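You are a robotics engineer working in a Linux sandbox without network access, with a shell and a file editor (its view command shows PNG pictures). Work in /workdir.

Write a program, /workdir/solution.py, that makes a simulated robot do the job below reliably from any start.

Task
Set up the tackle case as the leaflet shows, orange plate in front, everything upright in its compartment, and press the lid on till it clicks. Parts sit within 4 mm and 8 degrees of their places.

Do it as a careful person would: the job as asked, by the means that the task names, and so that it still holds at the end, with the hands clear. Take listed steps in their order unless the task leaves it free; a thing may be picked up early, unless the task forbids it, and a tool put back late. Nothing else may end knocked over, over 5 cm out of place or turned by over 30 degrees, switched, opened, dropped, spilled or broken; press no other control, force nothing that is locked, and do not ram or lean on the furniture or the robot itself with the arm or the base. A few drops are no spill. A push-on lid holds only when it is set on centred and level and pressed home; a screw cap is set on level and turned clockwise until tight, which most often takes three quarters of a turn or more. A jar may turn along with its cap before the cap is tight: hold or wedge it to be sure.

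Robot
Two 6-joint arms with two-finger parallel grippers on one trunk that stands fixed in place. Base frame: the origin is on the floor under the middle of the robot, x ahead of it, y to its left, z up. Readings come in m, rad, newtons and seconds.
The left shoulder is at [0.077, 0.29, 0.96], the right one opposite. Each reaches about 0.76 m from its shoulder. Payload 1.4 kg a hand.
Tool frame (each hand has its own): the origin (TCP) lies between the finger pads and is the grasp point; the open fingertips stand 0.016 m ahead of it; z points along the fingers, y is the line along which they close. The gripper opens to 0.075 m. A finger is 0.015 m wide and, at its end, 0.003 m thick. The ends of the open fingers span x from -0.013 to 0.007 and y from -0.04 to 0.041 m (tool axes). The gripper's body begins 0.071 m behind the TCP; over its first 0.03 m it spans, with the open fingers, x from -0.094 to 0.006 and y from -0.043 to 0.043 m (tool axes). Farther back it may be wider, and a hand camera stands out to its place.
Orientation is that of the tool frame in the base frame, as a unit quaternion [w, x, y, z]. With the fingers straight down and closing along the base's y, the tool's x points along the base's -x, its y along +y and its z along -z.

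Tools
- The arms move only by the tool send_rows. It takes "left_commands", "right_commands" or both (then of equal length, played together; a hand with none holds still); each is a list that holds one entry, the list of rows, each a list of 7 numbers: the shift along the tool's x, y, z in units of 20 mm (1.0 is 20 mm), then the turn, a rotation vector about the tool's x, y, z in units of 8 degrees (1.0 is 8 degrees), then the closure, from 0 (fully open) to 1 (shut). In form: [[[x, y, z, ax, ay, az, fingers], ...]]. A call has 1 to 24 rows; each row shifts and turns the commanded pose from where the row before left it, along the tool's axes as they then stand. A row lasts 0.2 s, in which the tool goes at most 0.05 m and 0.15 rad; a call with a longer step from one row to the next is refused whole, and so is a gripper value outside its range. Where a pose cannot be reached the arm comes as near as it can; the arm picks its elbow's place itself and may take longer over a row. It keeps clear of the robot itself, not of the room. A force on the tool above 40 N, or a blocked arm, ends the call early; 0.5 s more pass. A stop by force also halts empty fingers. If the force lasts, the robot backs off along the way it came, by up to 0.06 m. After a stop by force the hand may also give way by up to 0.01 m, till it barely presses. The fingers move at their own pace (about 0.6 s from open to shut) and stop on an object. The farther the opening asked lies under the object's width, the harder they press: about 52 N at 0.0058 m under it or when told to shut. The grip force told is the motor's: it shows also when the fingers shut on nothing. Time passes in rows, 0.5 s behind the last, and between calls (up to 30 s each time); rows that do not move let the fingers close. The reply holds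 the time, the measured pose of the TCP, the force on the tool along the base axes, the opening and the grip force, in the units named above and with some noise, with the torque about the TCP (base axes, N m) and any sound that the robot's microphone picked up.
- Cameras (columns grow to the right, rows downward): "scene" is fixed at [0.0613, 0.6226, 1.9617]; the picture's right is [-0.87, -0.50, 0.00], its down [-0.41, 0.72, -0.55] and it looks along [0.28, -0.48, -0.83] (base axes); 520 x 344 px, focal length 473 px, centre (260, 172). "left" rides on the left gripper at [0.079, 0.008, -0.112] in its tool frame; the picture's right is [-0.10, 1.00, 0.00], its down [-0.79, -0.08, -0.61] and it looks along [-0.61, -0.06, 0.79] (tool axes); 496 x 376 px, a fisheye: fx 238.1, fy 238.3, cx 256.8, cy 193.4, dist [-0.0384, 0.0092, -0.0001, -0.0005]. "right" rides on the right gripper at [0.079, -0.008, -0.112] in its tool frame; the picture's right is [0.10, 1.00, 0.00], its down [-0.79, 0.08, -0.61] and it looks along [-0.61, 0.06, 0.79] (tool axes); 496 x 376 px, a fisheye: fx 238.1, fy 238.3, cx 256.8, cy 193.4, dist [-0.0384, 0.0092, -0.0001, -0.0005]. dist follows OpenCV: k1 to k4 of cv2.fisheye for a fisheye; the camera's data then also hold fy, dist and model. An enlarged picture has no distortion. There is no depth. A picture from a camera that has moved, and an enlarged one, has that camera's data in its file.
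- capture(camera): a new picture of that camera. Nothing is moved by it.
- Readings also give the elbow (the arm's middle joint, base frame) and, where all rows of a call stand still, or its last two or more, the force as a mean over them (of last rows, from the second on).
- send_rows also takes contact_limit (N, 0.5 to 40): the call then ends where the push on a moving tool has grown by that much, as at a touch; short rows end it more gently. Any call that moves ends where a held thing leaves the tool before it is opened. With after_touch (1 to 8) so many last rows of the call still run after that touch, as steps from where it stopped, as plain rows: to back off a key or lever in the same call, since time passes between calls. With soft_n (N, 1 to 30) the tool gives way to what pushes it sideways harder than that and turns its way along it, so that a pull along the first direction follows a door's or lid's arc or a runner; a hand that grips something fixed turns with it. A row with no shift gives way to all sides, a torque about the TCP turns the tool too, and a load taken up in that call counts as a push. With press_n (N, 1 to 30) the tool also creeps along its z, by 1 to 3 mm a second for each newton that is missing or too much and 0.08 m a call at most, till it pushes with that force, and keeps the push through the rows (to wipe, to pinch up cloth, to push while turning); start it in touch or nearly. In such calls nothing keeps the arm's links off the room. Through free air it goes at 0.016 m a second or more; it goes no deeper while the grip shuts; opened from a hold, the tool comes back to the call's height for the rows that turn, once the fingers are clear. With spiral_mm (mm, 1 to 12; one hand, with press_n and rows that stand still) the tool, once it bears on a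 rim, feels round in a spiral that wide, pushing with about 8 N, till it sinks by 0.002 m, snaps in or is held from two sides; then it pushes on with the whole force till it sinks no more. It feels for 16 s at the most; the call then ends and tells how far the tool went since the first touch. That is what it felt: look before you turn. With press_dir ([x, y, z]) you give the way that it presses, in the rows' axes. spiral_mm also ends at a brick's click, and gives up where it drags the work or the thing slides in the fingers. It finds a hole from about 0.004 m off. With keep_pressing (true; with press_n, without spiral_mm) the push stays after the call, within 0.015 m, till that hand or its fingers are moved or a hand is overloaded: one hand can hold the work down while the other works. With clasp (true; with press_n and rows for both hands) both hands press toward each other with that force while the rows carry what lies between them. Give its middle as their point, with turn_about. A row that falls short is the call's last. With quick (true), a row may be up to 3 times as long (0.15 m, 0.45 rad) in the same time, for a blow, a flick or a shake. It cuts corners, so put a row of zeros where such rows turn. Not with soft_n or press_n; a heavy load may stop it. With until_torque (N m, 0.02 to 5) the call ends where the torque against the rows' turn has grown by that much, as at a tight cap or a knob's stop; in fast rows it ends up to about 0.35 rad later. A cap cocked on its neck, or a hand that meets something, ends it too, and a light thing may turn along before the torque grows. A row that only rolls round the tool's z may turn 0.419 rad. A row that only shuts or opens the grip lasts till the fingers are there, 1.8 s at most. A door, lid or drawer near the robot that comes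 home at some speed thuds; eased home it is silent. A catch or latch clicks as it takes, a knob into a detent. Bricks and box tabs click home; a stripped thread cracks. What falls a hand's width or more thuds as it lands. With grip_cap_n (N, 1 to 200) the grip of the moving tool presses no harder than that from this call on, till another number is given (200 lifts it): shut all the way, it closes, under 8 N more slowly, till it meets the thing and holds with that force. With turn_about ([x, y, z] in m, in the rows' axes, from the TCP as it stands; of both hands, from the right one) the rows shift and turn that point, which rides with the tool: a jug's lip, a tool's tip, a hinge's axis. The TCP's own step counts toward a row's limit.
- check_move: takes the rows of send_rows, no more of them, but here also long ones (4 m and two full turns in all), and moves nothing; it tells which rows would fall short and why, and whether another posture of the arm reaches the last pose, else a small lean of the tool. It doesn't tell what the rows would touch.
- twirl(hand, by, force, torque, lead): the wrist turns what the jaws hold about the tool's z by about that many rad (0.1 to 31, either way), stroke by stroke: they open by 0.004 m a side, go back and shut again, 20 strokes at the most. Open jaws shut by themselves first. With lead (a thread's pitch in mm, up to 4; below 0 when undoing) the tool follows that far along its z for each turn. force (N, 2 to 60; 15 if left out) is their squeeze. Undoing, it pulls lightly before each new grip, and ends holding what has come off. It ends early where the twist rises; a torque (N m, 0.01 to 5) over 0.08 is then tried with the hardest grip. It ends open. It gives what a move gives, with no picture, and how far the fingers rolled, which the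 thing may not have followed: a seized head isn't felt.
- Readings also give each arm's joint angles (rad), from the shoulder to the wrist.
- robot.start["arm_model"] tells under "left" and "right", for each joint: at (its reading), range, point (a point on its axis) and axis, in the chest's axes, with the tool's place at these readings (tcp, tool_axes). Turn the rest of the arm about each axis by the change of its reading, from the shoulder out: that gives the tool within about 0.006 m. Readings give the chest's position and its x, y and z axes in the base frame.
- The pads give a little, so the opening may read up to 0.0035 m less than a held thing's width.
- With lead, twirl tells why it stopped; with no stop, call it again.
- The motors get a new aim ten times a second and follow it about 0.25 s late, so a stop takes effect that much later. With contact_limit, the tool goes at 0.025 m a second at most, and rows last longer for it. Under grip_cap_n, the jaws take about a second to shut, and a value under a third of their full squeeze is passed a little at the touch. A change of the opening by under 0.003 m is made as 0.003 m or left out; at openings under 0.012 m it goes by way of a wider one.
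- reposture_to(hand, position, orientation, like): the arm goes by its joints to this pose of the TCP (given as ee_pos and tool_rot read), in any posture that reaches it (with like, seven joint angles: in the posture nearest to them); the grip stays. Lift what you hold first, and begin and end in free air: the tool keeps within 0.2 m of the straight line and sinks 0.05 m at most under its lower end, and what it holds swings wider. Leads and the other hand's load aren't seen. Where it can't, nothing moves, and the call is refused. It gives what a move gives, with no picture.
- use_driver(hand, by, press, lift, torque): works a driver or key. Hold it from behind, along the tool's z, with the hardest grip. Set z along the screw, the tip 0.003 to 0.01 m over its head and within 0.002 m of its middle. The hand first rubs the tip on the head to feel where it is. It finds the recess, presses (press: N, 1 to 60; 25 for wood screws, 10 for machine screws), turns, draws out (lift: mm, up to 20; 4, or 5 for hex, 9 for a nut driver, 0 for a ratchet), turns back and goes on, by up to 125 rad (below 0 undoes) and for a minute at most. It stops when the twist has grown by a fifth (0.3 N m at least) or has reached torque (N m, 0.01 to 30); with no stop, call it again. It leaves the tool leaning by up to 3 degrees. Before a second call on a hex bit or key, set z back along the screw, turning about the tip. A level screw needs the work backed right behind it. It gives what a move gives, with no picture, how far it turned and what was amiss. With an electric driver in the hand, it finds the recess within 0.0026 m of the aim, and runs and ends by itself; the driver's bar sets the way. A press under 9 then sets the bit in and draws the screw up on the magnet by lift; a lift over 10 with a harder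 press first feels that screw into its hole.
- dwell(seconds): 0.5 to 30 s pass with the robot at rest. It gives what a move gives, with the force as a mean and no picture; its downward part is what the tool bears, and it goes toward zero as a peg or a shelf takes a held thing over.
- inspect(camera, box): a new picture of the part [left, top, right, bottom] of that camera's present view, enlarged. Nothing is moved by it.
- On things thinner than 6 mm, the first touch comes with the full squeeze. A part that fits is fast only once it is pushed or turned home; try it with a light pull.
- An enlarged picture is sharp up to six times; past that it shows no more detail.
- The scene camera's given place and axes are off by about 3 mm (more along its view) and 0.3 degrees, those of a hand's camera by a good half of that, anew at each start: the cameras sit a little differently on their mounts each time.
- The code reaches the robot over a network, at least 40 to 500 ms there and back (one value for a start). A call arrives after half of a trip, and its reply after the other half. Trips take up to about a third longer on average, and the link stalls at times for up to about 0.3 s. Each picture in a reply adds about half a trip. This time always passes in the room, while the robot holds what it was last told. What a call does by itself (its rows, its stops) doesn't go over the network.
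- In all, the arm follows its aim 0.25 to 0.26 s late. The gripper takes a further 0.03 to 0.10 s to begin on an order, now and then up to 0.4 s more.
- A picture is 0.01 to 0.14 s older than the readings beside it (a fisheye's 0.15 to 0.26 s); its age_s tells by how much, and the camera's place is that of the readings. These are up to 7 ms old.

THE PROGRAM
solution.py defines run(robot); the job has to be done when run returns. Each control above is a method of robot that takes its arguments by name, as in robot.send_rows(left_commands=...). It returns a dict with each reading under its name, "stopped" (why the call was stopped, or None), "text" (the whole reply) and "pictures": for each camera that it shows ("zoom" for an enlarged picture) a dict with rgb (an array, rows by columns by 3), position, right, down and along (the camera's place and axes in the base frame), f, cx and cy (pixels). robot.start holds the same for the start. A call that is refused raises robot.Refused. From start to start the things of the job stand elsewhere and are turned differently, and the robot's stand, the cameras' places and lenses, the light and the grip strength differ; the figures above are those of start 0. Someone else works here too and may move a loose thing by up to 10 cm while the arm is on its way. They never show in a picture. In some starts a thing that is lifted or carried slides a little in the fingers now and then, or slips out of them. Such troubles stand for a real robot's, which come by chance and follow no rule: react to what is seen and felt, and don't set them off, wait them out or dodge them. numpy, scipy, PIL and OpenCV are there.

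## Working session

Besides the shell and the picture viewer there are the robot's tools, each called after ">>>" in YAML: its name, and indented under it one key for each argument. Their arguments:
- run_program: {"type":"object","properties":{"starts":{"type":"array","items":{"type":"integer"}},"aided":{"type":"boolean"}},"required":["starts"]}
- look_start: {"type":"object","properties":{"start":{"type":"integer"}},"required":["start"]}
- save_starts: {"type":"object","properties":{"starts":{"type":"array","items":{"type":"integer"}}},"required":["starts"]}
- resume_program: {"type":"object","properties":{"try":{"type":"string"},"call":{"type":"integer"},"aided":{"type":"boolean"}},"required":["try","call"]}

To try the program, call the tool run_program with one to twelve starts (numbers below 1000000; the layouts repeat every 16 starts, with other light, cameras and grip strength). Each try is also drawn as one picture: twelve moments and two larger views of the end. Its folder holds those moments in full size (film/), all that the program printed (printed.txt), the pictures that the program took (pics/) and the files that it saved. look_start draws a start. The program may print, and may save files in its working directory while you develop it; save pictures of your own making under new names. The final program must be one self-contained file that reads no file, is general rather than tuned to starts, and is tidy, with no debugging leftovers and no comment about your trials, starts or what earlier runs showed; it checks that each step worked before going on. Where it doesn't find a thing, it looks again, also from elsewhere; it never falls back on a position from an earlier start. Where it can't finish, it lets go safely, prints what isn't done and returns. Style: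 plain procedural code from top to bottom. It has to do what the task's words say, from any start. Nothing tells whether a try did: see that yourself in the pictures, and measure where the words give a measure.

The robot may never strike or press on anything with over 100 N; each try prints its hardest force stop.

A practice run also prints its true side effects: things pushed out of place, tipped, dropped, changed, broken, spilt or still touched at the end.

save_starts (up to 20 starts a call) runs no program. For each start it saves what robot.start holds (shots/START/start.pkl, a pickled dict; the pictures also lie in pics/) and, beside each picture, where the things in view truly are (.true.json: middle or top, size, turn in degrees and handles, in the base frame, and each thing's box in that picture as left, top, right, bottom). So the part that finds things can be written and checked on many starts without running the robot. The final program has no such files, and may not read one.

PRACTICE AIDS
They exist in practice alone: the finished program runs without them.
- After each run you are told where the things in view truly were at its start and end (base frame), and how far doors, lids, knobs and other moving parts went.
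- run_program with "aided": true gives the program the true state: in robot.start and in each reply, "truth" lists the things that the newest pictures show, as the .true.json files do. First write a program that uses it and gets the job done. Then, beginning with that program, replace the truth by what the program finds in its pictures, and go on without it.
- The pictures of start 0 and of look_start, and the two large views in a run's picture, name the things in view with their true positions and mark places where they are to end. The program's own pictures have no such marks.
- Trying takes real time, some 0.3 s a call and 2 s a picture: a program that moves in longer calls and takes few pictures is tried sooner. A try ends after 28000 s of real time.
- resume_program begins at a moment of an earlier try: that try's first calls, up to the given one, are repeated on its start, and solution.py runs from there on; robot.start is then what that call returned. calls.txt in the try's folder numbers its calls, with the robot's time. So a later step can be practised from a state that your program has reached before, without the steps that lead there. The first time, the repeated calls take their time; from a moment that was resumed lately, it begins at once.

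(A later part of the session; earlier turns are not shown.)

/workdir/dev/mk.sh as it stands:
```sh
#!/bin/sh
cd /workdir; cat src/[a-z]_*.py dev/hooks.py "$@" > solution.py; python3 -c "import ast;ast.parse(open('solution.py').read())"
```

```bash
cd /workdir; cat src/d_plan.py
```

```text
# ---------------------------------------------------------------- room for the hand

TRAVEL_HEIGHT, RELEASE_GAP, WALL_OPENING = 0.062, 0.002, 0.02
RACK_CELL = (0.035, 0.019)
UNDERSIDE = np.array([[0.007, 0, -0.01], [0.007, 0, -0.04], [0.007, 0, -0.07], [0.05, 0, -0.108], [0.095, 0, -0.115]])


def prism(T, half, top, rounding=0.0):
    """An upright obstacle whose footprint is a box with rounded corners."""
    return [*T[:2, 3], heading(T), *half, rounding, top]


def prisms_of(sort, T):
    body = prism(T, sort.half, T[2, 3] + sort.height, sort.half[1] if not sort.symmetry else 0)
    return [body, prism(T, LID_HALF, T[2, 3] + LID_TOP)] if sort is LID else [body]


def case_prisms(case, places):
    """The walls and ribs of the case at that pose, and what is in those places."""
    rows = ROW * np.arange(-1.5, 2)
    boxes = [(x, 0, WALL / 2, CASE_HALF[1]) for x in rows]
    boxes += [(0, side * (CASE_HALF[1] - WALL / 2), CASE_HALF[0], WALL / 2) for side in (-1, 1)]
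    boxes += [(x, y, 0.0055, 0.004) for x, y in grid(rows, SLOT_PITCH * np.arange(-1, 2))]
    walls = [prism(case @ flat(x, y), half, RIM) for x, y, *half in boxes]
    return walls + [row for each in places for row in prisms_of(each.sort, case @ each.pose)]


def table_prisms(w, skip=None):
    """The rack and the loose things."""
    rack = [prism(T, RACK_CELL, 0.02) for T in w.rack]
    return rack + [row for thing in w.things if thing is not skip for row in prisms_of(thing.sort, thing.pose)]


def obstacles(w, skip=None):
    return case_prisms(case_pose(w), [each for each in w.places if each.filled]) + table_prisms(w, skip)


def clearance(points, prisms):
    """Least distance of each set of points from the obstacles; below zero inside one."""
    least = np.full(points.shape[:-1], 0.06)
    low = points[..., 2] < RIM + 0.02
    near, found = points[low], least[low]
    for x, y, yaw, half_x, half_y, rounding, top in prisms:
        beyond = np.abs((near[:, :2] - [x, y]) @ about(2, yaw)[:2, :2]) - [half_x - rounding, half_y - rounding]
        beside = norm(np.maximum(beyond, 0), axis=1) + np.minimum(np.maximum(*beyond.T), 0) - rounding
        found = np.minimum(found, np.maximum(beside, near[:, 2] - top))
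    least[low] = found
    return least.min(-1)


def finger_points(width):
    """Points along the edges of the fingers and over their outer faces."""
    parts = hand_parts(width)
    edges = [np.linspace(part[:4], part[4:], 21) for part in parts[:2]]
    edges += [np.linspace(part[[0, 1, 2, 3]], part[[8, 9, 4, 5]], 13) for part in parts[2:4]]
    faces = [np.linspace(edge[::2, 1], edge[::2, 3], 10)[1:-1] for edge in edges]
    return np.vstack([each.reshape(-1, 3) for each in edges + faces])


def body_points():
    """Points over the front of the hand's body and round its camera."""
    camera = hand_parts(0)[5].reshape(-1, 2, 3)[[3, 1, 0, 2]]
    ring = np.vstack([np.linspace(a, b, int(norm(b[0] - a[0]) / 0.008) + 2) for a, b in zip(camera, camera[1:])])
    return np.vstack([np.linspace(ring[:, 0], ring[:, 1], 6).reshape(-1, 3),
                      grid(np.linspace(-0.094, 0.007, 12), np.linspace(-0.045, 0.045, 11), [-0.068])])


def hovering(T, load=np.zeros((1, 3))):
    """Tool poses above T at which the hand and the points of its load pass over everything."""
    lowest = apply(T, np.vstack([*hand_parts(0.05), load]))[..., 2].min(-1)
    return pose(np.maximum(TRAVEL_HEIGHT - lowest, 0)[..., None] * [0, 0, 1]) @ T


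def strain(w, arm, T):
    """How hard tool poses are for an arm: 0 at ease, infinite out of reach."""
    q = joints_for(w, arm, T)
    room = np.minimum(q - JOINT_LOW, JOINT_HIGH - q)
    cost = (np.maximum(1 - room / [0.2, 0.2, 0.5, 0.15, 0.25, 0.2], 0) ** 2) @ [3, 3, 6, 3, 3, 3]
    off_trunk = norm(apply(T, UNDERSIDE[-1:])[..., 0, :2], axis=-1) > 0.205
    return np.where((room.min(-1) > 0.02) & off_trunk, cost + 0.3 * q[..., 4] ** 2, np.inf)


def crowding(T, width, prisms):
    """How tight it is for the hand at tool poses T with that opening: 0 with room, infinite where it hits."""
    fingers, body = apply(T, finger_points(width)), apply(T, body_points())
    lowest = np.minimum(fingers[..., 2].min(-1), body[..., 2].min(-1))
    room = np.min([clearance(fingers, prisms), clearance(body, prisms) - 0.005, 4 * lowest - 0.004], 0)
    return np.where(room > 0.0005, 4 * np.maximum(1 - room / 0.007, 0) ** 2, np.inf)


def awkwardness(w, arm, T, width, prisms):
    """The cost of coming straight down to tool poses T."""
    cost = np.maximum(strain(w, arm, T), strain(w, arm, hovering(T)))
    cost[cost < np.inf] += crowding(T[cost < np.inf], width, prisms)
    return cost


# ---------------------------------------------------------------- grasps

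PAD = pose([0, 0, -0.008])


def grips(sort):
    """Poses of the tool in a thing's frame, and what each costs."""
    leans = np.r_[-20:41:10, 15, 25, 35, 45:61:3]
    shifts = {"divider": [0], "lid": [0, -0.015, -0.028]}.get(sort.name, [0, -0.006, -0.011])
    rises = [0, 0.004] if sort.height > 0.02 else [0]
    yaw, lean, shift, rise = grid([0, 180] if sort.symmetry else [0], leans, shifts, rises).T
    keep = (lean > 44) | ((shift == 0) & (rise == 0))
    yaw, lean, shift, rise = yaw[keep], lean[keep], shift[keep], rise[keep]
    forth = 0.004 * (sort.symmetry > np.pi)
    poses = (flat(forth, 0, yaw * DEG) @ flat(shift, 0, 0, sort.grip_height + rise)
             @ pose([0, 0, 0], attitude(0, lean * DEG)) @ PAD)
    return poses, ((lean - 15) / 25) ** 2 - 300 * shift + 200 * rise


def slants(sort):
    """Turns of the tool about a thing that stands, which shutting the fingers undoes, and what each costs."""
    if not sort.symmetry:
        return flat(0, 0, np.arange(0, 360, 15) * DEG), np.zeros(24)
    twists, tips = {"divider": ([0], [0]), "lid": ([0, -8, 8], np.r_[-32:33:8])}.get(
        sort.name, (np.r_[-45:46:15], [0, -10, 10]))
    twist, tip = grid(twists, tips).T
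    pivot = pose([0, 0, sort.grip_height - 0.008])
    lift = pose(np.abs(tip)[:, None] * [0, 0, 0.00015])
    return (lift @ flat(0, 0, twist * DEG) @ pivot @ pose([0, 0, 0], about(0, tip * DEG)) @ inv(pivot),
            (twist / 15) ** 2 + np.abs(tip) / 6)


def opening_for(sort, gap_each_side, twist=0.0):
    across = (2 * sort.half[1] + 0.022 * abs(np.sin(twist))) / abs(np.cos(twist)) if sort.symmetry else 2 * sort.half[1]
    return min(across + 2 * gap_each_side, FULL_OPENING)


def taking_costs(w, arm, thing, prisms):
    """Tool poses, openings and costs for taking a thing, by slant and grip. Beside a part in the case
    only the fingertips need room: the tapered fingers then ease it away from the wall."""
    sort, (turns, turn_cost), (holds, hold_cost) = thing.sort, slants(thing.sort), grips(thing.sort)
    poses = thing.pose @ turns[:, None] @ holds
    spare, short = 0.008, 0
    if in_case(w, thing.pose) and sort is not LID:
        spare, short = (0.002 if sort.half[1] > 0.015 else 0.003), 0.009
    widths = np.array([opening_for(sort, spare, heading(turn)) for turn in turns])
    costs = np.zeros(poses.shape[:2])
    for width in set(widths):
        costs[widths == width] = awkwardness(w, arm, raised(poses[widths == width], short), width, prisms)
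    return poses, widths, costs + turn_cost[:, None] + hold_cost


def lays(sort):
    """Turns with which a thing may be set down, and what each costs. A lure may be tipped: it rocks upright."""
    yaw, tip = grid(np.arange(0, 2 * np.pi, sort.symmetry or 15 * DEG), [0, -7, 7] if sort.symmetry > np.pi else [0]).T
    return flat(0, 0, yaw, 0.00012 * np.abs(tip)) @ pose([0, 0, 0], about(0, tip * DEG)), np.abs(tip)[:, None] / 3


def laying_poses(sort, T):
    """Tool poses for laying a thing at T, by turn and grip."""
    return T @ lays(sort)[0][:, None] @ grips(sort)[0]


def packing_costs(sort):
    """What each grip costs for laying a part in the case, where leaning fingers lack room and spoil the view."""
    lean = np.arccos(-grips(sort)[0][:, 2, 2]) / DEG
    if sort is DIVIDERS:
        return 0 * lean
    return np.where(lean > 36, np.inf, np.maximum(0.6 * (lean - 25) if sort is LID else 0.1 * (lean - 20), 0))


def laying_costs(w, arm, sort, goal, prisms, some):
    """The costs of laying a thing at a goal, by turn and grip; only some grips are weighed."""
    poses = laying_poses(sort, goal)
    costs = lays(sort)[1] + np.where(some, packing_costs(sort) if in_case(w, goal) else 0 * grips(sort)[1], np.inf)
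    some = costs[0] < np.inf
    if some.any():
        costs[:, some] += awkwardness(w, arm, poses[:, some], opening_for(sort, RELEASE_GAP), prisms)
    return costs


def loose(w, sort):
    return [thing for thing in w.things if thing.sort is sort]


def fetching_costs(w, arm, sort):
    """What each grip costs for getting hold of a sort of thing. Small parts can be set down on the way and
    taken anew, the lid only by the same hand, dividers not at all."""
    things, anew = loose(w, sort), grips(sort)[1] + 2
    if not things:
        return anew
    direct = max((taking_costs(w, arm, thing, [])[2].min(0) for thing in things), key=np.min)
    same_side = things[0].pose[1, 3] * arm.side > 0
    return direct if sort is DIVIDERS or (sort is LID and not same_side) else np.minimum(direct, anew + 5 * (not same_side))


def transfers(w, thing, goals):
    """For each goal that a thing can be brought to in one grip, the easiest way to do so."""
    prisms, holds = obstacles(w, thing), grips(thing.sort)[0]
    takings = [(arm, *taking_costs(w, arm, thing, prisms)) for arm in w.arms]
    for goal in goals:
        poses, plans = laying_poses(thing.sort, goal), []
        for arm, takes, widths, taking in takings:
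            taking = taking + w.restless * w.random.random(taking.shape)
            laying = laying_costs(w, arm, thing.sort, goal, prisms, taking.min(0) < np.inf)
            grip = np.argmin(taking.min(0) + laying.min(0))
            slant, turn = taking[:, grip].argmin(), laying[:, grip].argmin()
            plans.append(SimpleNamespace(
                thing=thing, goal=goal, arm=arm, cost=taking[slant, grip] + laying[turn, grip],
                approach=inv(thing.pose) @ takes[slant, grip], width=widths[slant], hold=holds[grip],
                turn=inv(goal) @ poses[turn, grip] @ inv(holds[grip])))
        if min(plan.cost for plan in plans) < np.inf:
            yield min(plans, key=lambda plan: plan.cost)


def free_spots(w, thing, zone):
    """Poses on the table at which a thing would stand clear of the others and of a zone, and what each costs."""
    half, yaws = thing.sort.extent, np.arange(0, thing.sort.symmetry or 0.01, 45 * DEG)
    spots = flat(*grid(np.arange(0.3, 0.68, 0.03), w.middle + np.arange(-0.6, 0.61, 0.03), yaws).T)
    points = apply(spots, footprint(half))
    room = clearance(points, table_prisms(w, thing) + swept([case_pose(w)]) + zone)
    costs = 3 * norm(spots[:, :2, 3] - thing.pose[:2, 3], axis=1) + 6 * np.abs(spots[:, 0, 3] - 0.4) - 20 * room
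    free = (room > (0.012 if thing.sort is LID else 0.025)) & (points[..., 0].min(1) > w.edge + 0.025)
    free &= points[..., 0].max(1) < w.back - 0.05 * (thing.sort is not LID)
    return spots[free], costs[free]


def detour(w, thing, zone, onward):
    """The best way to move a thing to a free spot outside a zone, from which it could go on to the onward pose."""
    sort, prisms, (spots, costs) = thing.sort, obstacles(w, thing), free_spots(w, thing, zone)
    if not len(spots):
        return None
    poses = laying_poses(sort, spots[:, None, None])
    reach = np.array([strain(w, arm, raised(poses, 0.06)) for arm in w.arms])
    some = reach.min(0) < np.inf
    reach[:, some] += np.where(clearance(apply(poses[some], UNDERSIDE), swept([case_pose(w)])) > 0.003, 0, np.inf)
    reach = (reach + lays(sort)[1]).min(2) + grips(sort)[1]
    taking = np.array([taking_costs(w, arm, thing, prisms)[2].min(0) for arm in w.arms])
    if onward is not None:
        laying = np.array([laying_costs(w, arm, sort, onward, prisms, True).min(0) for arm in w.arms])
        remaining = (reach + laying[:, None]).min((0, 2))
        relaying = 6 + (reach + remaining[:, None]).min(1)
        remaining = np.minimum(remaining, (reach + relaying[:, None]).min((0, 2)))
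        costs += np.minimum(remaining, 40 + 50 * norm(spots[:, :2, 3] - onward[:2, 3], axis=1))
    for T in [thing.pose] + [T for each, T in w.tried if each is sort and onward is not None]:
        costs += 10 * (np.abs(gap(spots, T)) < np.repeat([0.04, 0.3], 3)).all(1)
    ranks = costs + (reach + taking[:, None]).min((0, 2))
    order = [k for k in np.argsort(ranks)[:40] if ranks[k] < np.inf]
    plans = list(islice(transfers(w, thing, spots[order]), 8))
    return min(plans, key=lambda plan: plan.cost + costs[np.all(spots == plan.goal, (1, 2))][0], default=None)


def best_pull(w, arm, lid):
    """Tool poses before and after the longest free pull on the lid's handle, towards the arm; or None.
    The shut fingers reach over the handle and hook its far edge."""
    out = lid.pose[:2, 3] - arm.base[:2]
    radial, prisms = flat(*lid.pose[:2, 3], np.arctan2(out[1], out[0])), obstacles(w, lid)
    along, overhang, lean = grid([-0.028, 0, 0.028], [0.018, 0.012, 0.008], np.arange(30, 63, 2) * DEG).T
    across = 1 / np.abs((inv(lid.pose) @ radial)[:2, 0] / LID.half).max()
    tips = apply(lid.pose, np.outer(along, [1, 0, 0])) + np.outer(across + overhang, radial[:3, 0])
    tips[:, 2] = LID.height - 0.002 - np.minimum(overhang / np.tan(lean), 0.012)
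    hooks = pose(tips, attitude(heading(radial), lean)) @ pose([-0.007, 0, -0.016])
    for length in np.arange(0.06, 0.01, -0.01):
        pull = pose(-length * radial[:3, 0])
        costs = awkwardness(w, arm, hooks, 0, prisms) + crowding(pull @ hooks, 0, prisms)
        costs += 8 * lean + 20 * np.abs(along) - 250 * overhang
        if costs.min() < np.inf and clearance(apply(pull @ lid.pose, footprint(LID_HALF)), prisms) > 0.008:
            return hooks[costs.argmin()], pull @ hooks[costs.argmin()]
    return None


# ---------------------------------------------------------------- where the case should stand

def stand_costs(w, stands):
    """For poses of the case, what it costs to fill its places and to reach past it for the things.
    The hardest steps count most."""
    total = np.zeros(len(stands))
    for index, each in enumerate(w.places):
        poses = laying_poses(each.sort, each.pose)
        inside = crowding(poses, opening_for(each.sort, RELEASE_GAP), case_prisms(np.eye(4), w.places[:index]))
        inside += packing_costs(each.sort) + lays(each.sort)[1]
        alive, options = total < np.inf, []
        for arm in w.arms:
            cost = inside - inside.min() + fetching_costs(w, arm, each.sort)
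            some = cost < min(cost.min() + 7, 12)
            options.append(strain(w, arm, stands[alive, None] @ raised(hovering(poses[some]), 0.01)) + cost[some])
        total[alive] += np.hstack(options).min(1, initial=np.inf) ** 3
    for thing in w.things:
        poses, _, cost = min((taking_costs(w, arm, thing, []) for arm in w.arms), key=lambda each: each[2].min())
        some = cost < cost.min() + 5
        points = apply(inv(stands)[:, None] @ poses[some], UNDERSIDE[2:])
        hits = (np.abs(points) < np.r_[CASE_HALF + 0.025, RIM + 0.01]).all(3).any(2)
        total += np.where(hits, np.inf, cost[some] - cost.min()).min(1, initial=15) ** 3
    return total ** (1 / 3)


def case_route(w, goal):
    """Poses of the case on its way past rack and lid: straight if it can, else sideways first; or None.
    A wide turn is made on arrival, a slight one as it goes."""
    start, share = case_pose(w), np.linspace(0, 1, 11)
    turn = wrap(heading(goal) - heading(start))
    fixed = [prism(T, RACK_CELL, 1) for T in w.rack] + [prism(thing.pose, LID_HALF, 1) for thing in loose(w, LID)]
    for haste in (1, 2, 5):
        points = start[:2, 3] + np.c_[share, np.minimum(haste * share, 1)] * (goal - start)[:2, 3]
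        route = flat(*points.T, heading(start) + share * turn * (abs(turn) < 45 * DEG))
        if abs(turn) >= 45 * DEG:
            route = np.concatenate([route, route[-1] @ flat(0, 0, np.linspace(0, turn, 19)[1:])])
        outline = apply(route, footprint(CASE_HALF))
        room = clearance(outline, fixed)
        if room.min() >= min(room[0], 0.008) and outline[..., 0].max() < w.back:
            return route
    return None


def swept(route):
    return [prism(T, CASE_HALF + 0.003, RIM) for T in route]


def blocking(w, route):
    """The small parts that stand in the way of the case."""
    parts = [thing for thing in w.things if thing.sort not in (DIVIDERS, LID) and not in_case(w, thing.pose)]
    return [thing for thing in parts if clearance(apply(thing.pose, footprint(thing.sort.half)), swept(route)) < 0.012]


def best_stand(w):
    """Where the case should stand, plate in front, for all its places to be within easy reach; or None."""
    case, nearest = case_pose(w), w.edge + CASE_HALF[0] + 0.005
    xs = np.arange(max(nearest - 0.015, 0.43), 0.54, 0.015)
    stands = flat(*grid(xs, np.arange(-0.16, 0.17, 0.015), np.array([-8, 0, 8]) * DEG).T)
    stands = np.concatenate([case[None], stands]) if abs(wrap(heading(case))) < 12 * DEG else stands
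    costs = stand_costs(w, stands) + 35 * wrap(heading(stands)) ** 2 + 100 * np.maximum(nearest - stands[:, 0, 3], 0)
    costs += 3 * norm(stands[:, :2, 3] - case[:2, 3], axis=1) + 1.5 * np.any(stands != case, axis=(1, 2))
    best, least = None, np.inf
    for k in np.argsort(costs):
        if costs[k] >= least:
            break
        route = case_route(w, stands[k])
        if route is not None:
            cost = costs[k] + 0.4 * len(blocking(w, route)) * np.any(stands[k] != case)
            best, least = (stands[k], cost) if cost < least else (best, least)
    return best


def best_stroke(w, route):
    """The arm and the grip on a wall that slide the case farthest along a route, and the poses that it covers."""
    long_walls = grid(ROW * np.arange(-1.5, 2), SLOT_PITCH * np.arange(-1.5, 2), [-90, 90], np.r_[-10:46:9])
    end_walls = grid(ROW * np.arange(-1, 2), np.array([-1, 1]) * (CASE_HALF[1] - WALL / 2), [0, 180], np.r_[-10:46:9])
    x, y, yaw, lean = np.vstack([long_walls, end_walls]).T
    holds = flat(x, y, yaw * DEG, RIM - 0.008) @ pose([0, 0, 0], attitude(0, lean * DEG)) @ PAD
    best = SimpleNamespace(cost=np.inf)
    for arm in w.arms:
        strains = np.array([strain(w, arm, raised(T @ holds, 0.02)) for T in route])
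        strains[0] = awkwardness(w, arm, route[0] @ holds, WALL_OPENING, obstacles(w))
        strains = np.maximum.accumulate(strains) + 20 * np.hypot(x, y) + ((lean - 10) / 25) ** 2
        costs = strains[1:] + np.linspace(15, 0, len(route))[1:, None]
        steps, grip = np.unravel_index(costs.argmin(), costs.shape)
        if costs.min() < best.cost:
            best = SimpleNamespace(cost=costs.min(), arm=arm, hold=holds[grip], route=route[:steps + 2])
    return best
```

```bash
cd /workdir; cat src/e_work.py
```

```text
# ---------------------------------------------------------------- getting about

PARKING = (0.30, 0.42, 0.24, 10, 12)
CASE_LOOKOUTS = [(0.46, 0.08, 0.25, -25, 17), (0.40, 0.16, 0.26, -40, 20), (0.50, 0.22, 0.26, -10, 22)]
TABLE_LOOKOUTS = [(0.46, 0.08, 0.25, -25, 17), (0.34, 0.10, 0.22, -28, 12), (0.50, 0.34, 0.25, 0, 20), PARKING]
MORE_LOOKOUTS = [(0.58, 0.12, 0.18, -15, 38), (0.60, 0.38, 0.18, 5, 38), (0.46, 0.55, 0.20, 25, 20),
                 (0.42, 0.28, 0.16, 25, 8), (0.40, 0.00, 0.16, -40, 10), (0.28, 0.24, 0.16, -10, 0)]


def lookout(arm, x, y, z, yaw, lean):
    """A pose of the left tool, mirrored for the right one; angles in degrees."""
    return pose([x, y * arm.side, z], attitude(yaw * arm.side * DEG, lean * DEG))


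def other(w, arm):
    return w.arms[arm is w.arms[0]]


def nearer(w, point):
    return w.arms[int(point[1] < 0)]


def above(arm, T):
    """The pose over T at which this hand and what it holds pass over everything."""
    if not arm.held:
        return hovering(T)
    return hovering(T, apply(arm.held.pose, footprint(arm.held.sort.extent)))


def rise(w, arm):
    """Goes straight up until the hand passes over everything."""
    goal = above(arm, tool_pose(w, arm))
    for _ in range(6):
        if tool_pose(w, arm)[2, 3] > goal[2, 3] - 0.011:
            return get_in_step(w, arm)
        glide(w, arm, goal, pace=0.015, free=False)
        arm.aim = arm.aim if arm.in_step else arm.q
    raise Unfinished(f"the {arm.hand} hand is stuck")


def travel(w, arm, *targets):
    """Goes up, then over to the targets."""
    for pace in (0.03, 0.02, 0.01):
        rise(w, arm)
        if glide(w, arm, *targets, pace=pace):
            return
    raise Unfinished(f"the {arm.hand} arm is blocked")


def descend(w, arm, T, *heights):
    """Comes down over a tool pose by way of those heights, mending its aim at each."""
    for height in heights:
        far = norm(gap(tool_pose(w, arm), raised(T, height))[:3]) > 0.025
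        if not (glide(w, arm, raised(T, height), pace=0.012) if far else inch(w, arm, raised(T, height))):
            break


def step_back(w, arm):
    """Sends an arm to its post, out of the other one's way."""
    post = lookout(arm, *PARKING) if arm.post is None else arm.post
    if norm(gap(tool_pose(w, arm), post)[:3]) > 0.025:
        travel(w, arm, post)


def visit(w, arm, T):
    step_back(w, other(w, arm))
    travel(w, arm, T)


# ---------------------------------------------------------------- looking

PLATE = grid([-CASE_HALF[0] - 0.002], np.linspace(-0.028, 0.028, 8), np.linspace(0.014, 0.026, 4))


def find_case(w, arm):
    """Looks for the case from where the hand is, then from lookouts. Returns a picture of it."""
    for place in [None] + CASE_LOOKOUTS:
        if place:
            visit(w, arm, lookout(arm, *place))
        view = snap(w, arm)
        if (w.spread[CASE_STATE, CASE_STATE][0, 0] < 0.05 ** 2 and track_case(w, view)) or spot_case(w, view):
            return view
    raise Unfinished("the case was not found")


def calibrate(w, arm):
    """Learns the errors of an arm and its camera by looking at the case from several sides that have to agree."""
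    visit(w, arm, lookout(arm, *CASE_LOOKOUTS[0]))
    set_opening(w, arm, FULL_OPENING)
    balance(w, arm)
    before = w.state.copy(), w.spread.copy()
    for attempt in range(4):
        views, found = [find_case(w, arm)], [case_pose(w)[:2, 3]]
        for back, aside, *stance in ((0.06, 0.05, 0.17, -50, 22), (0.08, 0, 0.16, 15, 25), (0, 0.04, 0.2, -20, 40)):
            x, y = found[-1]
            travel(w, arm, lookout(arm, min(x - back, 0.56 if back == 0 else 0.48), max(y * arm.side + aside, 0), *stance))
            views.append(find_case(w, arm))
            found.append(case_pose(w)[:2, 3])
        note("calibrated", np.ptp(found, axis=0) * 1000)
        if np.ptp(found, axis=0).max() < 0.02:
            return seat_camera(w, arm, views)
        w.state, w.spread = before[0].copy(), before[1].copy()
        loosen_case(w, 0.05 * attempt, 0.3 * attempt)
    raise Unfinished("the views of the case do not agree")


def plate_in_front(w, arm):
    """Whether the side of the case that faces the robot bears the orange plate."""
    x, y, yaw = w.state[CASE_STATE]
    shares = []
    for aside in (0.03, -0.03):
        visit(w, arm, pose([min(x - 0.14, 0.45), y + aside, 0.16], attitude(-0.3 * arm.side, 15 * DEG)))
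        view = find_case(w, arm)
        shares.append(share_of(view, "orange", apply(case_pose(w) @ flat(0, 0, wrap(yaw, np.pi) - yaw), PLATE)))
    return np.mean(shares) > 0.35


def look(w, arm):
    """Keeps the case and the loose things up to date from where the hand is. Returns the picture."""
    view = snap(w, arm)
    track_case(w, view)
    notice(w, view)
    return view


def missing(w):
    """The sorts of which fewer loose ones are known than places wait for."""
    waiting = [each.sort for each in w.places if not each.filled]
    return [sort for sort in waiting if sum(each is sort for each in waiting) > len(loose(w, sort))]


def survey(w, lookouts, enough=lambda: False):
    """Looks over the table with both hands in turn, until it has seen enough. Returns the pictures."""
    views = []
    for arm in sorted(w.arms, key=lambda arm: arm.side * tool_pose(w, arm)[1, 3]):
        for place in lookouts:
            if not enough():
                visit(w, arm, lookout(arm, *place))
                views.append(look(w, arm))
    return views


def find(w, sort):
    """The loose things of a sort; searches for them if none is known."""
    for lookouts in (TABLE_LOOKOUTS, MORE_LOOKOUTS):
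        survey(w, lookouts, lambda: loose(w, sort))
    if not loose(w, sort):
        raise Unfinished(f"no {sort.name} was found")
    return loose(w, sort)


def measure(w, arm, parts, T, spread):
    """The pose of a thing near T, from an enlarged picture; None if it is not there."""
    points = apply(T, np.vstack([shape for _, shape in parts]))
    view = snap(w, arm, points.mean(0), norm(points - points.mean(0), axis=1).max() + 0.012)
    T, agrees, in_view = fit_outline(w, view, parts, T, spread)
    fill = filled(w, view, parts, T)
    note("measure", round(agrees, 2), round(in_view, 2), round(fill, 2))
    return T if agrees > 0.45 and in_view > 0.25 and fill > 0.1 and agrees + fill > 0.9 else None


def forget(w, thing):
    w.things = [each for each in w.things if each is not thing]


def still_there(w, arm, thing):
    """Measures a thing from close by; forgets it if it is gone."""
    T = measure(w, arm, thing.sort.parts, thing.pose, standing(thing.sort, 0.004))
    if T is None:
        forget(w, thing)
        return False
    thing.pose, thing.doubt = flat(*T[:2, 3], heading(T), T[2, 3]), 0.0
    return True


# ---------------------------------------------------------------- taking and laying

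def gripped(arm, sort):
    """Whether the fingers stand as far apart as that sort of thing is wide."""
    return sort.thinnest < arm.width < 2 * sort.half[1] + 0.004


def check_grip(w, arm):
    """Measures how the held thing sits in the fingers."""
    held = arm.held
    spread = [0.003, 0.003, 0.0015, 0, 0, 0.08 * (held.sort.symmetry > 0)]
    T = measure(w, arm, held.sort.parts, tool_pose(w, arm) @ held.pose, spread)
    if T is not None:
        note("grip", offset(inv(tool_pose(w, arm) @ held.pose) @ T) * 1000)
        held.pose = inv(tool_pose(w, arm)) @ T


def after_slip(w):
    """Clears the hand that has lost its load, and looks where that fell."""
    arm = next(arm for arm in w.arms if arm.held)
    point, arm.held = tool_pose(w, arm)[:2, 3], None
    note("SLIP", tool_pose(w, arm)[:3, 3])
    rise(w, arm)
    set_opening(w, arm, FULL_OPENING)
    for each in w.arms:
        each.post = None
    for height, aside in ((0.2, -0.3), (0.13, 0.2)):
        look(w, overlook(w, point, height, aside))


def let_go(w, arm, width):
    """Opens the fingers, but not so far that they wedge between walls, and draws them off slowly."""
    least = 2 * arm.held.sort.half[1] + 0.001 if arm.held else 0
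    arm.held = arm.post = None
    set_opening(w, arm, width)
    if arm.width < width - 0.0006:
        note("wedged", width, arm.width)
        set_opening(w, arm, max(arm.width - 0.0025, least))
    T = tool_pose(w, arm)
    for height in (0.007, 0.018):
        inch(w, arm, raised(T, height), pace=0.004, free=False)
    note("up", width, gap(tool_pose(w, arm), T)[:3] @ T[:3, :3] * 1000)
    rise(w, arm)


def take(w, plan):
    """Picks a thing up, unless a closer look shows it elsewhere than planned. Tells whether it is held."""
    arm, thing, planned = plan.arm, plan.thing, plan.thing.pose
    if other(w, arm).post is not None and norm(gap(other(w, arm).post, planned)[:2]) < 0.25:
        other(w, arm).post = None
    visit(w, arm, hovering(planned @ plan.approach))
    set_opening(w, arm, plan.width)
    look(w, arm)
    top = thing.sort.height - thing.sort.grip_height + 0.012
    for heights in ((top + 0.012, top + 0.006), (top, 0.4 * top, 0)):
        if not still_there(w, arm, thing) or np.any(np.abs(gap(thing.pose, planned)) > np.repeat([0.007, 0.12], 3)):
            return False
        descend(w, arm, thing.pose @ plan.approach, *heights)
    sunk = inv(thing.pose @ plan.approach) @ tool_pose(w, arm)
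    note("sunk", offset(sunk) * 1000)
    if norm(sunk[:3, 3]) > 0.005:
        return False
    squeeze(w, arm, 20 if thing.sort not in (DIVIDERS, LID) else 50)
    note("width", arm.width)
    if not gripped(arm, thing.sort):
        let_go(w, arm, plan.width)
        return False
    forget(w, thing)
    shift = (inv(thing.pose @ plan.approach) @ tool_pose(w, arm))[:3, 3] * [1, 0, 1]
    arm.held = SimpleNamespace(sort=thing.sort, pose=inv(plan.hold @ pose(shift)), home=thing.pose)
    rise(w, arm)
    if thing.sort is LID:
        out = tool_pose(w, arm)[:2, 3] - arm.base[:2]
        arm.post = pose([*(out * min(0.45 / norm(out) - 1, 0)), 0.02]) @ above(arm, thing.pose @ plan.hold)
        travel(w, arm, arm.post)
    return True


def lay(w, arm, goal):
    """Sets the held thing down at the pose that goal() gives."""
    sort = arm.held.sort

    def tool(height):
        return raised(goal() @ inv(arm.held.pose), height)

    travel(w, arm, above(arm, tool(0)))
    if in_case(w, goal()):
        find_case(w, arm)
        travel(w, arm, above(arm, tool(0)))
    check_grip(w, arm)
    descend(w, arm, tool(0), 0.04, 0.022)
    for _ in range(4):
        descend(w, arm, tool(0), 0.013, 0.008, 0.004)
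        inch(w, arm, tool(0.0005), free=False)
        miss = gap(tool_pose(w, arm) @ arm.held.pose, goal())
        note("laid", miss * 1000)
        if norm(miss[:2]) < (0.0013 if in_case(w, goal()) else 0.01) or miss[2] > 0.006:
            break
    widths = [opening_for(sort, spare) for spare in (0.009, 0.007, 0.005, 0.004, 0.003)]
    roomy = [width for width in widths if crowding(tool_pose(w, arm), width, obstacles(w)) < 3]
    let_go(w, arm, max(roomy + [opening_for(sort, RELEASE_GAP)]))


def set_aside(w, thing, zone, onward=None):
    """Tries once to move a thing to a free spot outside a zone, from which it can go on to the onward pose."""
    plan = detour(w, thing, zone, onward)
    note("aside", thing.sort.name, thing.pose[:2, 3], plan and (plan.arm.hand, plan.goal[:2, 3].round(3), round(plan.cost, 1)))
    if thing.sort is LID and (plan is None or plan.cost > 5) and draw_in(w, thing):
        return
    if plan is None:
        look_closer(w, thing)
    elif take(w, plan):
        lay(w, plan.arm, lambda: plan.goal @ plan.turn)
        w.tried.append((thing.sort, thing.pose))
        look(w, plan.arm)


def look_closer(w, thing):
    """Looks again at a thing for which no grip was found."""
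    arm = overlook(w, thing.pose[:2, 3], 0.11, w.random.uniform(-0.3, 0.3))
    forget(w, thing)
    look(w, arm)


# ---------------------------------------------------------------- the case

def slide_case(w, stroke):
    """Grips a wall of the case and slides it along the stroke's route."""
    arm, start = stroke.arm, stroke.route[0]
    visit(w, arm, hovering(start @ stroke.hold))
    set_opening(w, arm, WALL_OPENING)
    notice(w, find_case(w, arm))
    if norm(gap(case_pose(w), start)[:2]) > 0.012 or blocking(w, stroke.route):
        return
    travel(w, arm, hovering(case_pose(w) @ stroke.hold))
    descend(w, arm, case_pose(w) @ stroke.hold, 0.022, 0)
    if 0.001 < squeeze(w, arm, 50) < 0.006:
        hold = inv(case_pose(w)) @ tool_pose(w, arm)
        glide(w, arm, *(stroke.route[1:] @ hold), pace=0.015, free=False)
        moved = tool_pose(w, arm) @ inv(hold)
        w.state[CASE_STATE] = *moved[:2, 3], heading(moved)
    loosen_case(w, 0.005, 0.05)
    let_go(w, arm, WALL_OPENING)
    notice(w, find_case(w, arm))


def stand_case(w):
    """Slides the case, clearing its way first, until its places are within reach and its plate is in front."""
    w.middle, w.back = case_pose(w)[1, 3], apply(case_pose(w), footprint(CASE_HALF))[:, 0].max() + 0.04
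    goal = None
    for _ in range(40):
        if goal is None or case_route(w, goal) is None:
            goal = best_stand(w)
            note("stand", w.state[CASE_STATE], goal is not None and np.r_[goal[:2, 3], heading(goal)])
        if goal is None:
            break
        if np.all(np.abs(gap(case_pose(w), goal)) < np.repeat([0.008, 3 * DEG], 3)):
            return
        route = case_route(w, goal)
        things = blocking(w, route)
        if things:
            careful(set_aside, w, things[w.random.integers(len(things))], swept(route))
            continue
        stroke = best_stroke(w, route)
        if stroke.cost == np.inf:
            break
        note("stroke", stroke.arm.hand, stroke.hold[:2, 3], len(stroke.route), len(route))
        slide_case(w, stroke)
        note("case", w.state[CASE_STATE])
    raise Unfinished("the case could not be brought within reach")


def set_up_case(w):
    """Finds the case and everything else, and stands the case within reach with its plate in front."""
    for arm in w.arms:
        calibrate(w, arm)
    if not plate_in_front(w, nearer(w, w.state[CASE_STATE])):
        w.state[CASE_STATE][2] += np.pi
    w.edge = table_edge(survey(w, TABLE_LOOKOUTS))
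    w.things = [thing for thing in w.things if thing.pose[0, 3] > w.edge]
    survey(w, MORE_LOOKOUTS, lambda: not missing(w))
    note("missing", [sort.name for sort in missing(w)], len(w.things), len(w.rack), w.edge)
    stand_case(w)


# ---------------------------------------------------------------- dividers

def side_view(w, arm):
    """A tool pose at an end of the case, from which the camera sees the dividers' faces."""
    return case_pose(w) @ pose([0, 0.21 * arm.side, 0.235], attitude(-arm.side * np.pi / 2, 40 * DEG))


def watch_divider(w, arm):
    """Measures the held divider with the other hand's camera, which sees it from the side."""
    watcher = other(w, arm)
    track_case(w, snap(w, watcher))
    T = measure(w, watcher, DIVIDERS.parts, tool_pose(w, arm) @ arm.held.pose, [0.005, 0, 0.004, 0, 0.12, 0])
    if T is not None:
        note("watched", offset(inv(tool_pose(w, arm) @ arm.held.pose) @ T) * 1000)
        arm.held.pose = inv(tool_pose(w, arm)) @ T
    return T is not None


def seated(w, watcher, target):
    """Looks whether a slot holds its divider, and no higher than it should."""
    view = find_case(w, watcher)
    T = case_pose(w) @ target.pose
    view = snap(w, watcher, T[:3, 3] + [0, 0, 0.025], 0.045)
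    face, over = [share_of(view, "orange", apply(T, grid(np.linspace(-0.018, 0.018, 9), [-0.001 * watcher.side], heights)))
                  for heights in ([0.015, 0.025, 0.033], [0.039])]
    note("seated", face, over)
    return face > 0.7 and not over > 0.3


def slot_in(w, plan, target):
    """Leads the held divider into its slot: near corner first, then against that wall until the far one drops."""
    arm, watcher = plan.arm, other(w, plan.arm)

    def tool(back, height, tilt):
        slot = pose(target.pose[:3, 3] * [1, 1, 0] + [back, aside, height], about(1, -tilt * DEG))
        return case_pose(w) @ slot @ plan.turn @ inv(arm.held.pose)

    def astray():
        return (inv(case_pose(w) @ target.pose) @ tool_pose(w, arm) @ arm.held.pose)[1, 3]

    def sunk(depth):
        return RIM - (tool_pose(w, arm) @ arm.held.pose)[2, 3] > depth

    for back, aside in 0.001 * np.array([(0, 0), (0, 0), (-1, -1), (0, 1), (-2, 0), (1.5, 0), (0, -2), (0, 2)]):
        watcher.post = side_view(w, watcher)
        visit(w, arm, above(arm, tool(back, RIM, 3)))
        find_case(w, arm)
        travel(w, arm, above(arm, tool(back, RIM, 3)))
        descend(w, arm, tool(back, RIM, 3), 0.014, 0.01)
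        track_case(w, snap(w, arm))
        watch_divider(w, arm)
        for _ in range(4):
            descend(w, arm, tool(back, RIM, 3), 0.007, 0.004)
            if abs(astray() - aside) < 0.001:
                break
        for step in ((back, RIM - 0.005, 3), (-0.003, RIM - 0.007, 2), (-0.002, RIM - 0.016, 0)):
            inch(w, arm, tool(*step), 0.0007, pace=0.004, free=False)
            note("slot", offset(inv(case_pose(w) @ target.pose) @ tool_pose(w, arm) @ arm.held.pose @ inv(plan.turn)) * 1000)
            if sunk(0.008):
                break
        loosen_case(w, 0.001, 0.005)
        if sunk(0.008) and abs(astray()) < 0.003:
            glide(w, arm, tool(0, CASE_FLOOR - 0.01, 0), pace=0.008, free=False)
            glide(w, arm, tool(0, CASE_FLOOR, 0), pace=0.008, free=False)
            note("depth", astray() * 1000)
            if sunk(0.03) and abs(astray()) < 0.0028:
                break
    else:
        raise Unfinished("a divider does not go into its slot")
    let_go(w, arm, opening_for(DIVIDERS, 0.007))


# ---------------------------------------------------------------- the lid

def draw_in(w, lid):
    """Drags a lid that lies awkwardly far off a little nearer. Tells whether there was a way to."""
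    arm, planned = nearer(w, lid.pose[:2, 3]), lid.pose
    pull = best_pull(w, arm, lid) if norm(planned[:2, 3] - arm.base[:2]) > 0.57 else None
    if pull is None:
        return False
    note("pull", planned[:2, 3], heading(planned), pull[0][:3, 3], pull[1][:3, 3], np.arccos(-pull[0][2, 2]) / DEG)
    visit(w, arm, hovering(pull[0]))
    set_opening(w, arm, FULL_OPENING)
    if still_there(w, arm, lid) and norm(gap(lid.pose, planned)[:2]) < 0.01:
        shift = pose([*gap(lid.pose, planned)[:2], 0])
        set_opening(w, arm, 0)
        descend(w, arm, shift @ pull[0], 0.025, 0.012, 0)
        glide(w, arm, shift @ pull[1], pace=0.008, free=False)
        note("pulled", gap(tool_pose(w, arm), shift @ pull[1])[:3] * 1000)
        let_go(w, arm, 0)
        set_opening(w, arm, FULL_OPENING)
        forget(w, lid)
    look(w, arm)
    return True


def press_on(w, plan, target):
    """Sets the held lid on the rim and presses it. Tells whether it clicked; if not, it goes back on the table."""
    arm = plan.arm

    def tool(height):
        return raised(case_pose(w) @ target.pose @ plan.turn @ inv(arm.held.pose), height)

    w.heard = ""
    for _ in range(2):
        visit(w, arm, above(arm, tool(0)))
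        if not track_case(w, snap(w, arm)):
            step_back(w, arm)
            find_case(w, other(w, arm))
            visit(w, arm, above(arm, tool(0)))
        check_grip(w, arm)
        descend(w, arm, tool(0), 0.028, 0.021)
        note("track", track_case(w, snap(w, arm)))
        descend(w, arm, tool(0), 0.016, 0.012)
        for height in (0.005, -0.002, -0.012):
            inch(w, arm, tool(height), 0.0007, free=False)
        note("lid", offset(inv(case_pose(w) @ target.pose @ plan.turn) @ tool_pose(w, arm) @ arm.held.pose) * 1000)
        loosen_case(w, 0.001, 0.005)
        for force in (16, 26):
            if "snap" not in w.heard and gap(tool_pose(w, arm), tool(0))[2] < 0.005:
                send(w, arm, [arm.aim], rest=10, press_n=force, press_dir=(-tool_pose(w, arm)[2, :3]).tolist())
                arm.aim, arm.in_step = arm.q, False
        if "snap" in w.heard:
            break
    else:
        lay(w, arm, lambda: arm.held.home)
        return False
    let_go(w, arm, opening_for(LID, 0.01))
    return "snap" in w.heard


# ---------------------------------------------------------------- packing

def overlook(w, point, height, aside):
    """Brings the nearer hand to where its camera looks steeply down on a point; returns its arm."""
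    arm = nearer(w, point)
    out = point - arm.base[:2]
    reach = np.clip(norm(out), 0.25, 0.6)
    yaw, lean = np.arctan2(out[1], out[0]), np.interp(reach, [0.42, 0.6], [8, 36]) * DEG
    visit(w, arm, pose([*(arm.base[:2] + out / norm(out) * reach), height], attitude(yaw + aside, lean)))
    return arm


def in_place(w, target, allowed):
    """Looks whether a place holds its part; in doubt, a second time from elsewhere."""
    misses = []
    for height, aside, share in ((0.12, 0, 0.8), (0.1, 0.3, 1)):
        arm = overlook(w, (case_pose(w) @ target.pose)[:2, 3], height, aside)
        view = find_case(w, arm)
        T = measure(w, arm, target.sort.parts, case_pose(w) @ target.pose, standing(target.sort, 0.003))
        if T is not None:
            misses.append(offset(inv(case_pose(w) @ target.pose) @ T))
            note("in place", target.sort.name, misses[-1] * 1000, true_miss(target))
            miss = np.mean(misses, 0) / (share * allowed)
            if norm(miss[:2]) < 1 and abs(miss[2]) < 1.5 and abs(miss[5]) < 32:
                return True
    notice(w, view)
    return False


def careful(step, w, *details):
    """Does a step in which something is carried; if that slips, sees where it went."""
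    try:
        step(w, *details)
    except Slipped:
        after_slip(w)


def put_in(w, plan, target, allowed):
    """Carries out a plan for filling a place, and checks the outcome."""
    if not take(w, plan):
        return
    if target.sort is LID:
        target.filled = press_on(w, plan, target)
    elif target.sort is DIVIDERS:
        slot_in(w, plan, target)
        target.filled = seated(w, other(w, plan.arm), target)
    else:
        lay(w, plan.arm, lambda: case_pose(w) @ target.pose @ plan.turn)
        target.filled = in_place(w, target, allowed)
    if not target.filled:
        look(w, plan.arm)


def pack(w, target):
    """Brings a part to its place, by way of a nearer spot if one grip will not do."""
    if target.sort is not DIVIDERS:
        for arm in w.arms:
            arm.post = None
    for attempt in range(10):
        w.restless = 0.7 * attempt
        goal, allowed = case_pose(w) @ target.pose, min(0.0027 + 0.0002 * attempt, 0.0035)
        limit = 5 + 5 * attempt if target.sort is LID else 16
        things = find(w, target.sort)
        things = [thing for thing in things if in_case(w, thing.pose)] or things
        plans = [plan for thing in things for plan in transfers(w, thing, [goal]) if plan.cost < limit]
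        plan = min(plans, key=lambda plan: plan.cost, default=None)
        note("pack", target.sort.name, plan and (plan.arm.hand, plan.thing.pose[:2, 3].round(3), round(plan.cost, 1),
             round(np.arccos(-plan.hold[2, 2]) / DEG)))
        if plan is None and in_case(w, things[0].pose) and target.sort not in (DIVIDERS, LID):
            target.filled = in_place(w, target, 0.0035)
        if plan is None and not target.filled:
            careful(set_aside, w, things[0], [], goal)
        elif plan:
            careful(put_in, w, plan, target, allowed)
        if target.filled:
            w.things = [thing for thing in w.things if norm(gap(thing.pose, goal)[:2]) > 0.015]
            checkpoint(w)
            return
    raise Unfinished(f"the {target.sort.name} could not be put in its place")


def do_job(w):
    set_up_case(w)
    checkpoint(w)
    fill_case(w)


def fill_case(w):
    for target in w.places:
        if not target.filled:
            pack(w, target)


def run(robot):
    w = begin(robot)
    try:
        do_job(w)
    except Unfinished as reason:
        print("Not done:", reason)
    for arm in w.arms:
        if arm.held:
            lay(w, arm, lambda: arm.held.home)
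        arm.post = None
        step_back(w, arm)
```

```bash
cd /workdir; dev/mk.sh; cat dev/dry.py | head -70; cat dev/lib.py; cat dev/q10.py; ls runs | tail -20; du -sh runs; df -h . | tail -1
```

```text
import os; os.environ['OMP_NUM_THREADS']=os.environ['OPENBLAS_NUM_THREADS']='1'
import lib
from lib import *
from p1 import world,LIDS
G=vars(lib); OUT=[]
def f2(T): return '(%d,%d,%d)'%(T[0,3]*100,T[1,3]*100,heading(T)/DEG)
def _take(w,plan):
    forget(w,plan.thing); plan.arm.held=SimpleNamespace(sort=plan.thing.sort); w.plan=plan; return True
def _lay(w,arm,goal):
    p=w.plan; ins=in_case(w,p.goal); lean=np.arccos(-p.hold[2,2])/DEG
    if not ins: w.things.append(SimpleNamespace(sort=p.thing.sort,pose=p.goal)); OUT.append(f'{p.thing.sort.name}:{arm.hand[0]}{f2(p.thing.pose)}>{f2(p.goal)}[{p.cost:.0f}]')
    elif p.cost>7 or p.thing.sort is LID: OUT.append(f'{p.thing.sort.name}:{arm.hand[0]}[{p.cost:.0f},{lean:.0f}]')
    arm.held=None; return True
def _slide(w,s): w.state[CASE_STATE]=*s.route[-1][:2,3],heading(s.route[-1]); OUT.append('CASE'+f2(s.route[-1]))
def _closer(w,t): raise Unfinished('no grip for '+t.sort.name)
def _draw(w,lid):
    a=nearer(w,lid.pose[:2,3]); p=best_pull(w,a,lid) if norm(lid.pose[:2,3]-a.base[:2])>.57 else None
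    if p is None: return False
    lid.pose=p[1]@inv(p[0])@lid.pose; OUT.append('PULL'+f2(lid.pose)+'%d'%(np.arccos(-p[0][2,2])/DEG)); return True
G.update(draw_in=_draw,take=_take,lay=_lay,slide_case=_slide,look=lambda *a:None,look_closer=_closer,in_place=lambda *a:True,seated=lambda *a:True,checkpoint=lambda w:None,
  slot_in=lambda w,p,t:_lay(w,p.arm,0),press_on=lambda w,p,t:_lay(w,p.arm,0),find=lambda w,s:loose(w,s))
EDGE={0:.278,11:.287,5:.275,6:.281,8:.332,9:.32,1:.263,10:.32,12:.284,13:.281}
def dry(s):
    w=world(s); w.edge=EDGE.get(s,w.edge); OUT.clear(); t0=time.time()
    if not loose(w,KINDS['purple weight']): w.things.append(SimpleNamespace(sort=KINDS['purple weight'],pose=flat(.6,.48)))
    try:
        stand_case(w)
        fill_case(w)
    except Unfinished as e: OUT.append('FAIL '+str(e))
    return f'{s} {time.time()-t0:.0f}s '+' '.join(OUT)
if __name__=='__main__':
    from multiprocessing import Pool
    for r in Pool(2).imap(dry,list(map(int,sys.argv[1:])) or range(16)): print(r,flush=True)
import sys,glob,pickle,json,time
sys.path.insert(0,'/workdir/dev')
for _f in sorted(glob.glob('/workdir/src/[a-z]_*.py')): exec(compile(open(_f).read(),_f,'exec'))
from mont import mont
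def note(*a): pass
np.set_printoptions(precision=3,suppress=True,linewidth=220)
def rundir(n,s='*'): return glob.glob(f'/workdir/runs/{int(n):03d}_start{s}')[0]
def _ld(d):
    st,log=pickle.load(open(d+'/log.pkl','rb'))
    if len(st.get('pictures') or {})<3 or 'arm_model' not in st:
        first=min(glob.glob('/workdir/runs/*_start'+d.split('start')[1]+'/log.pkl')); st=pickle.load(open(first,'rb'))[0]
    return st,log
def load(n,s='*'): return _ld(rundir(n,s))
def world_at(st,entry):
    w=begin(SimpleNamespace(start=st)); s=entry[3]; w.state=s['state'].copy() if len(s['state'])==57 else w.state
    for a,d in zip(w.arms,s['arms']): a.__dict__.update(d); a.link=a.q-BACKLASH*a.way
    if 'spread' in s: w.spread=s['spread'].astype(float)
    if 'world' in entry[2]:
        d=pickle.loads(entry[2]['world']); w.things=[SimpleNamespace(sort=KINDS[n],pose=T,doubt=1,merit=1) for n,T in d['things']]
        for p,f in zip(w.places,d['filled']): p.filled=f
        for a,h in zip(w.arms,d['held']): a.held=h and SimpleNamespace(sort=KINDS[h[0]],pose=h[1])
    return w
def view_at(st,entry):
    w=world_at(st,entry); p=dict(list(entry[2]['pictures'].values())[0]); p['rgb']=cv2.imdecode(p['rgb'],1)
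    arm=w.arms[entry[1]['camera']=='right']
    w.robot=SimpleNamespace(capture=lambda **k:{'pictures':{arm.hand:p}},inspect=lambda **k:{'pictures':{'zoom':p}})
    return w,snap(w,arm,None if entry[0]=='capture' else np.array([.5,0,0]))
def pics(log): return [i for i,e in enumerate(log) if e[0] in('capture','inspect')]
def bgr(v): return v.rgb[...,::-1].copy()
def dots(im,uv,c=(0,0,255),r=0):
    for u,v in np.asarray(uv).reshape(-1,2):
        if abs(u)<5000 and abs(v)<5000: cv2.circle(im,(int(u),int(v)),r,c,-1)
    return im
def logs(n): return [(int(d.split('start')[1]),*_ld(d)) for d in sorted(glob.glob(f'/workdir/runs/{int(n):03d}_*'))]
def truth(s): return json.load(open(glob.glob(f'/workdir/shots/{s%16}/pics/*scene*.true.json')[0]))['things']

def replay(w,entry):
    """view of a logged picture inside an existing world w"""
    p=dict(list(entry[2]['pictures'].values())[0]); p['rgb']=cv2.imdecode(p['rgb'],1); h=int(entry[1]['camera']=='right'); arm=w.arms[h]; d=entry[3]['arms'][h]
    note_posture(w,arm,d['q'],forward(arm,d['q'])); arm.way=d['way']; arm.link=arm.q-BACKLASH*arm.way; arm.width=d['width']
    w.robot=SimpleNamespace(capture=lambda **k:{'pictures':{arm.hand:p}},inspect=lambda **k:{'pictures':{'zoom':p}})
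    return snap(w,arm,None if entry[0]=='capture' else np.array([.5,0,0]))
def scatter(x,y,c,xr,yr,gx,gy,W=260,H=220):
    im=np.full((H,W,3),255,np.uint8); f=lambda a,b:(int((a-xr[0])/(xr[1]-xr[0])*W),int(H-(b-yr[0])/(yr[1]-yr[0])*H))
    for g in np.arange(np.ceil(xr[0]/gx)*gx,xr[1],gx): cv2.line(im,f(g,yr[0]),f(g,yr[1]),(120,)*3 if abs(g)<1e-9 else (220,)*3)
    for g in np.arange(np.ceil(yr[0]/gy)*gy,yr[1],gy): cv2.line(im,f(xr[0],g),f(xr[1],g),(120,)*3 if abs(g)<1e-9 else (220,)*3)
    C=cv2.applyColorMap((255*(c-np.min(c))/(np.ptp(c)+1e-9)).astype(np.uint8)[:,None],cv2.COLORMAP_JET)[:,0]
    for a,b,k in zip(x,y,C): cv2.circle(im,f(a,b),1,tuple(int(v) for v in k),-1)
    cv2.rectangle(im,(0,0),(W-1,H-1),(0,0,0)); return im
_h=open('/workdir/dev/hooks.py').read(); exec(_h[_h.index('def true_case'):])
from lib import *
# q10.py run start [name]: calls at which the true pose of a thing jumps
st,log=load(sys.argv[1],sys.argv[2]); name=sys.argv[3] if len(sys.argv)>3 else 'tackle'; last=None; li=0
for i,e in enumerate(log):
    t=[t for t in e[2].get('truth') or [] if name in t['name']]
    if t and e[0] in('capture','inspect'):
        p=np.r_[np.array(t[0]['centre'])*1000,t[0]['yaw'],t[0].get('tilt',0)]
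        if last is None or np.abs(p-last).max()>3.5: print(f'{li}..{i+1}',p.round(),end=' | '); last=p
        li=i+1
print()
033_start8
033_start9
034_start48
034_start49
034_start50
034_start51
034_start52
034_start53
034_start56
034_start57
034_start58
034_start59
034_start62
034_start63
035_start48
035_start50
035_start52
035_start55
035_start57
035_start63
5.8G	runs
/dev/vda        252G  7.3G   74G   9% /
```

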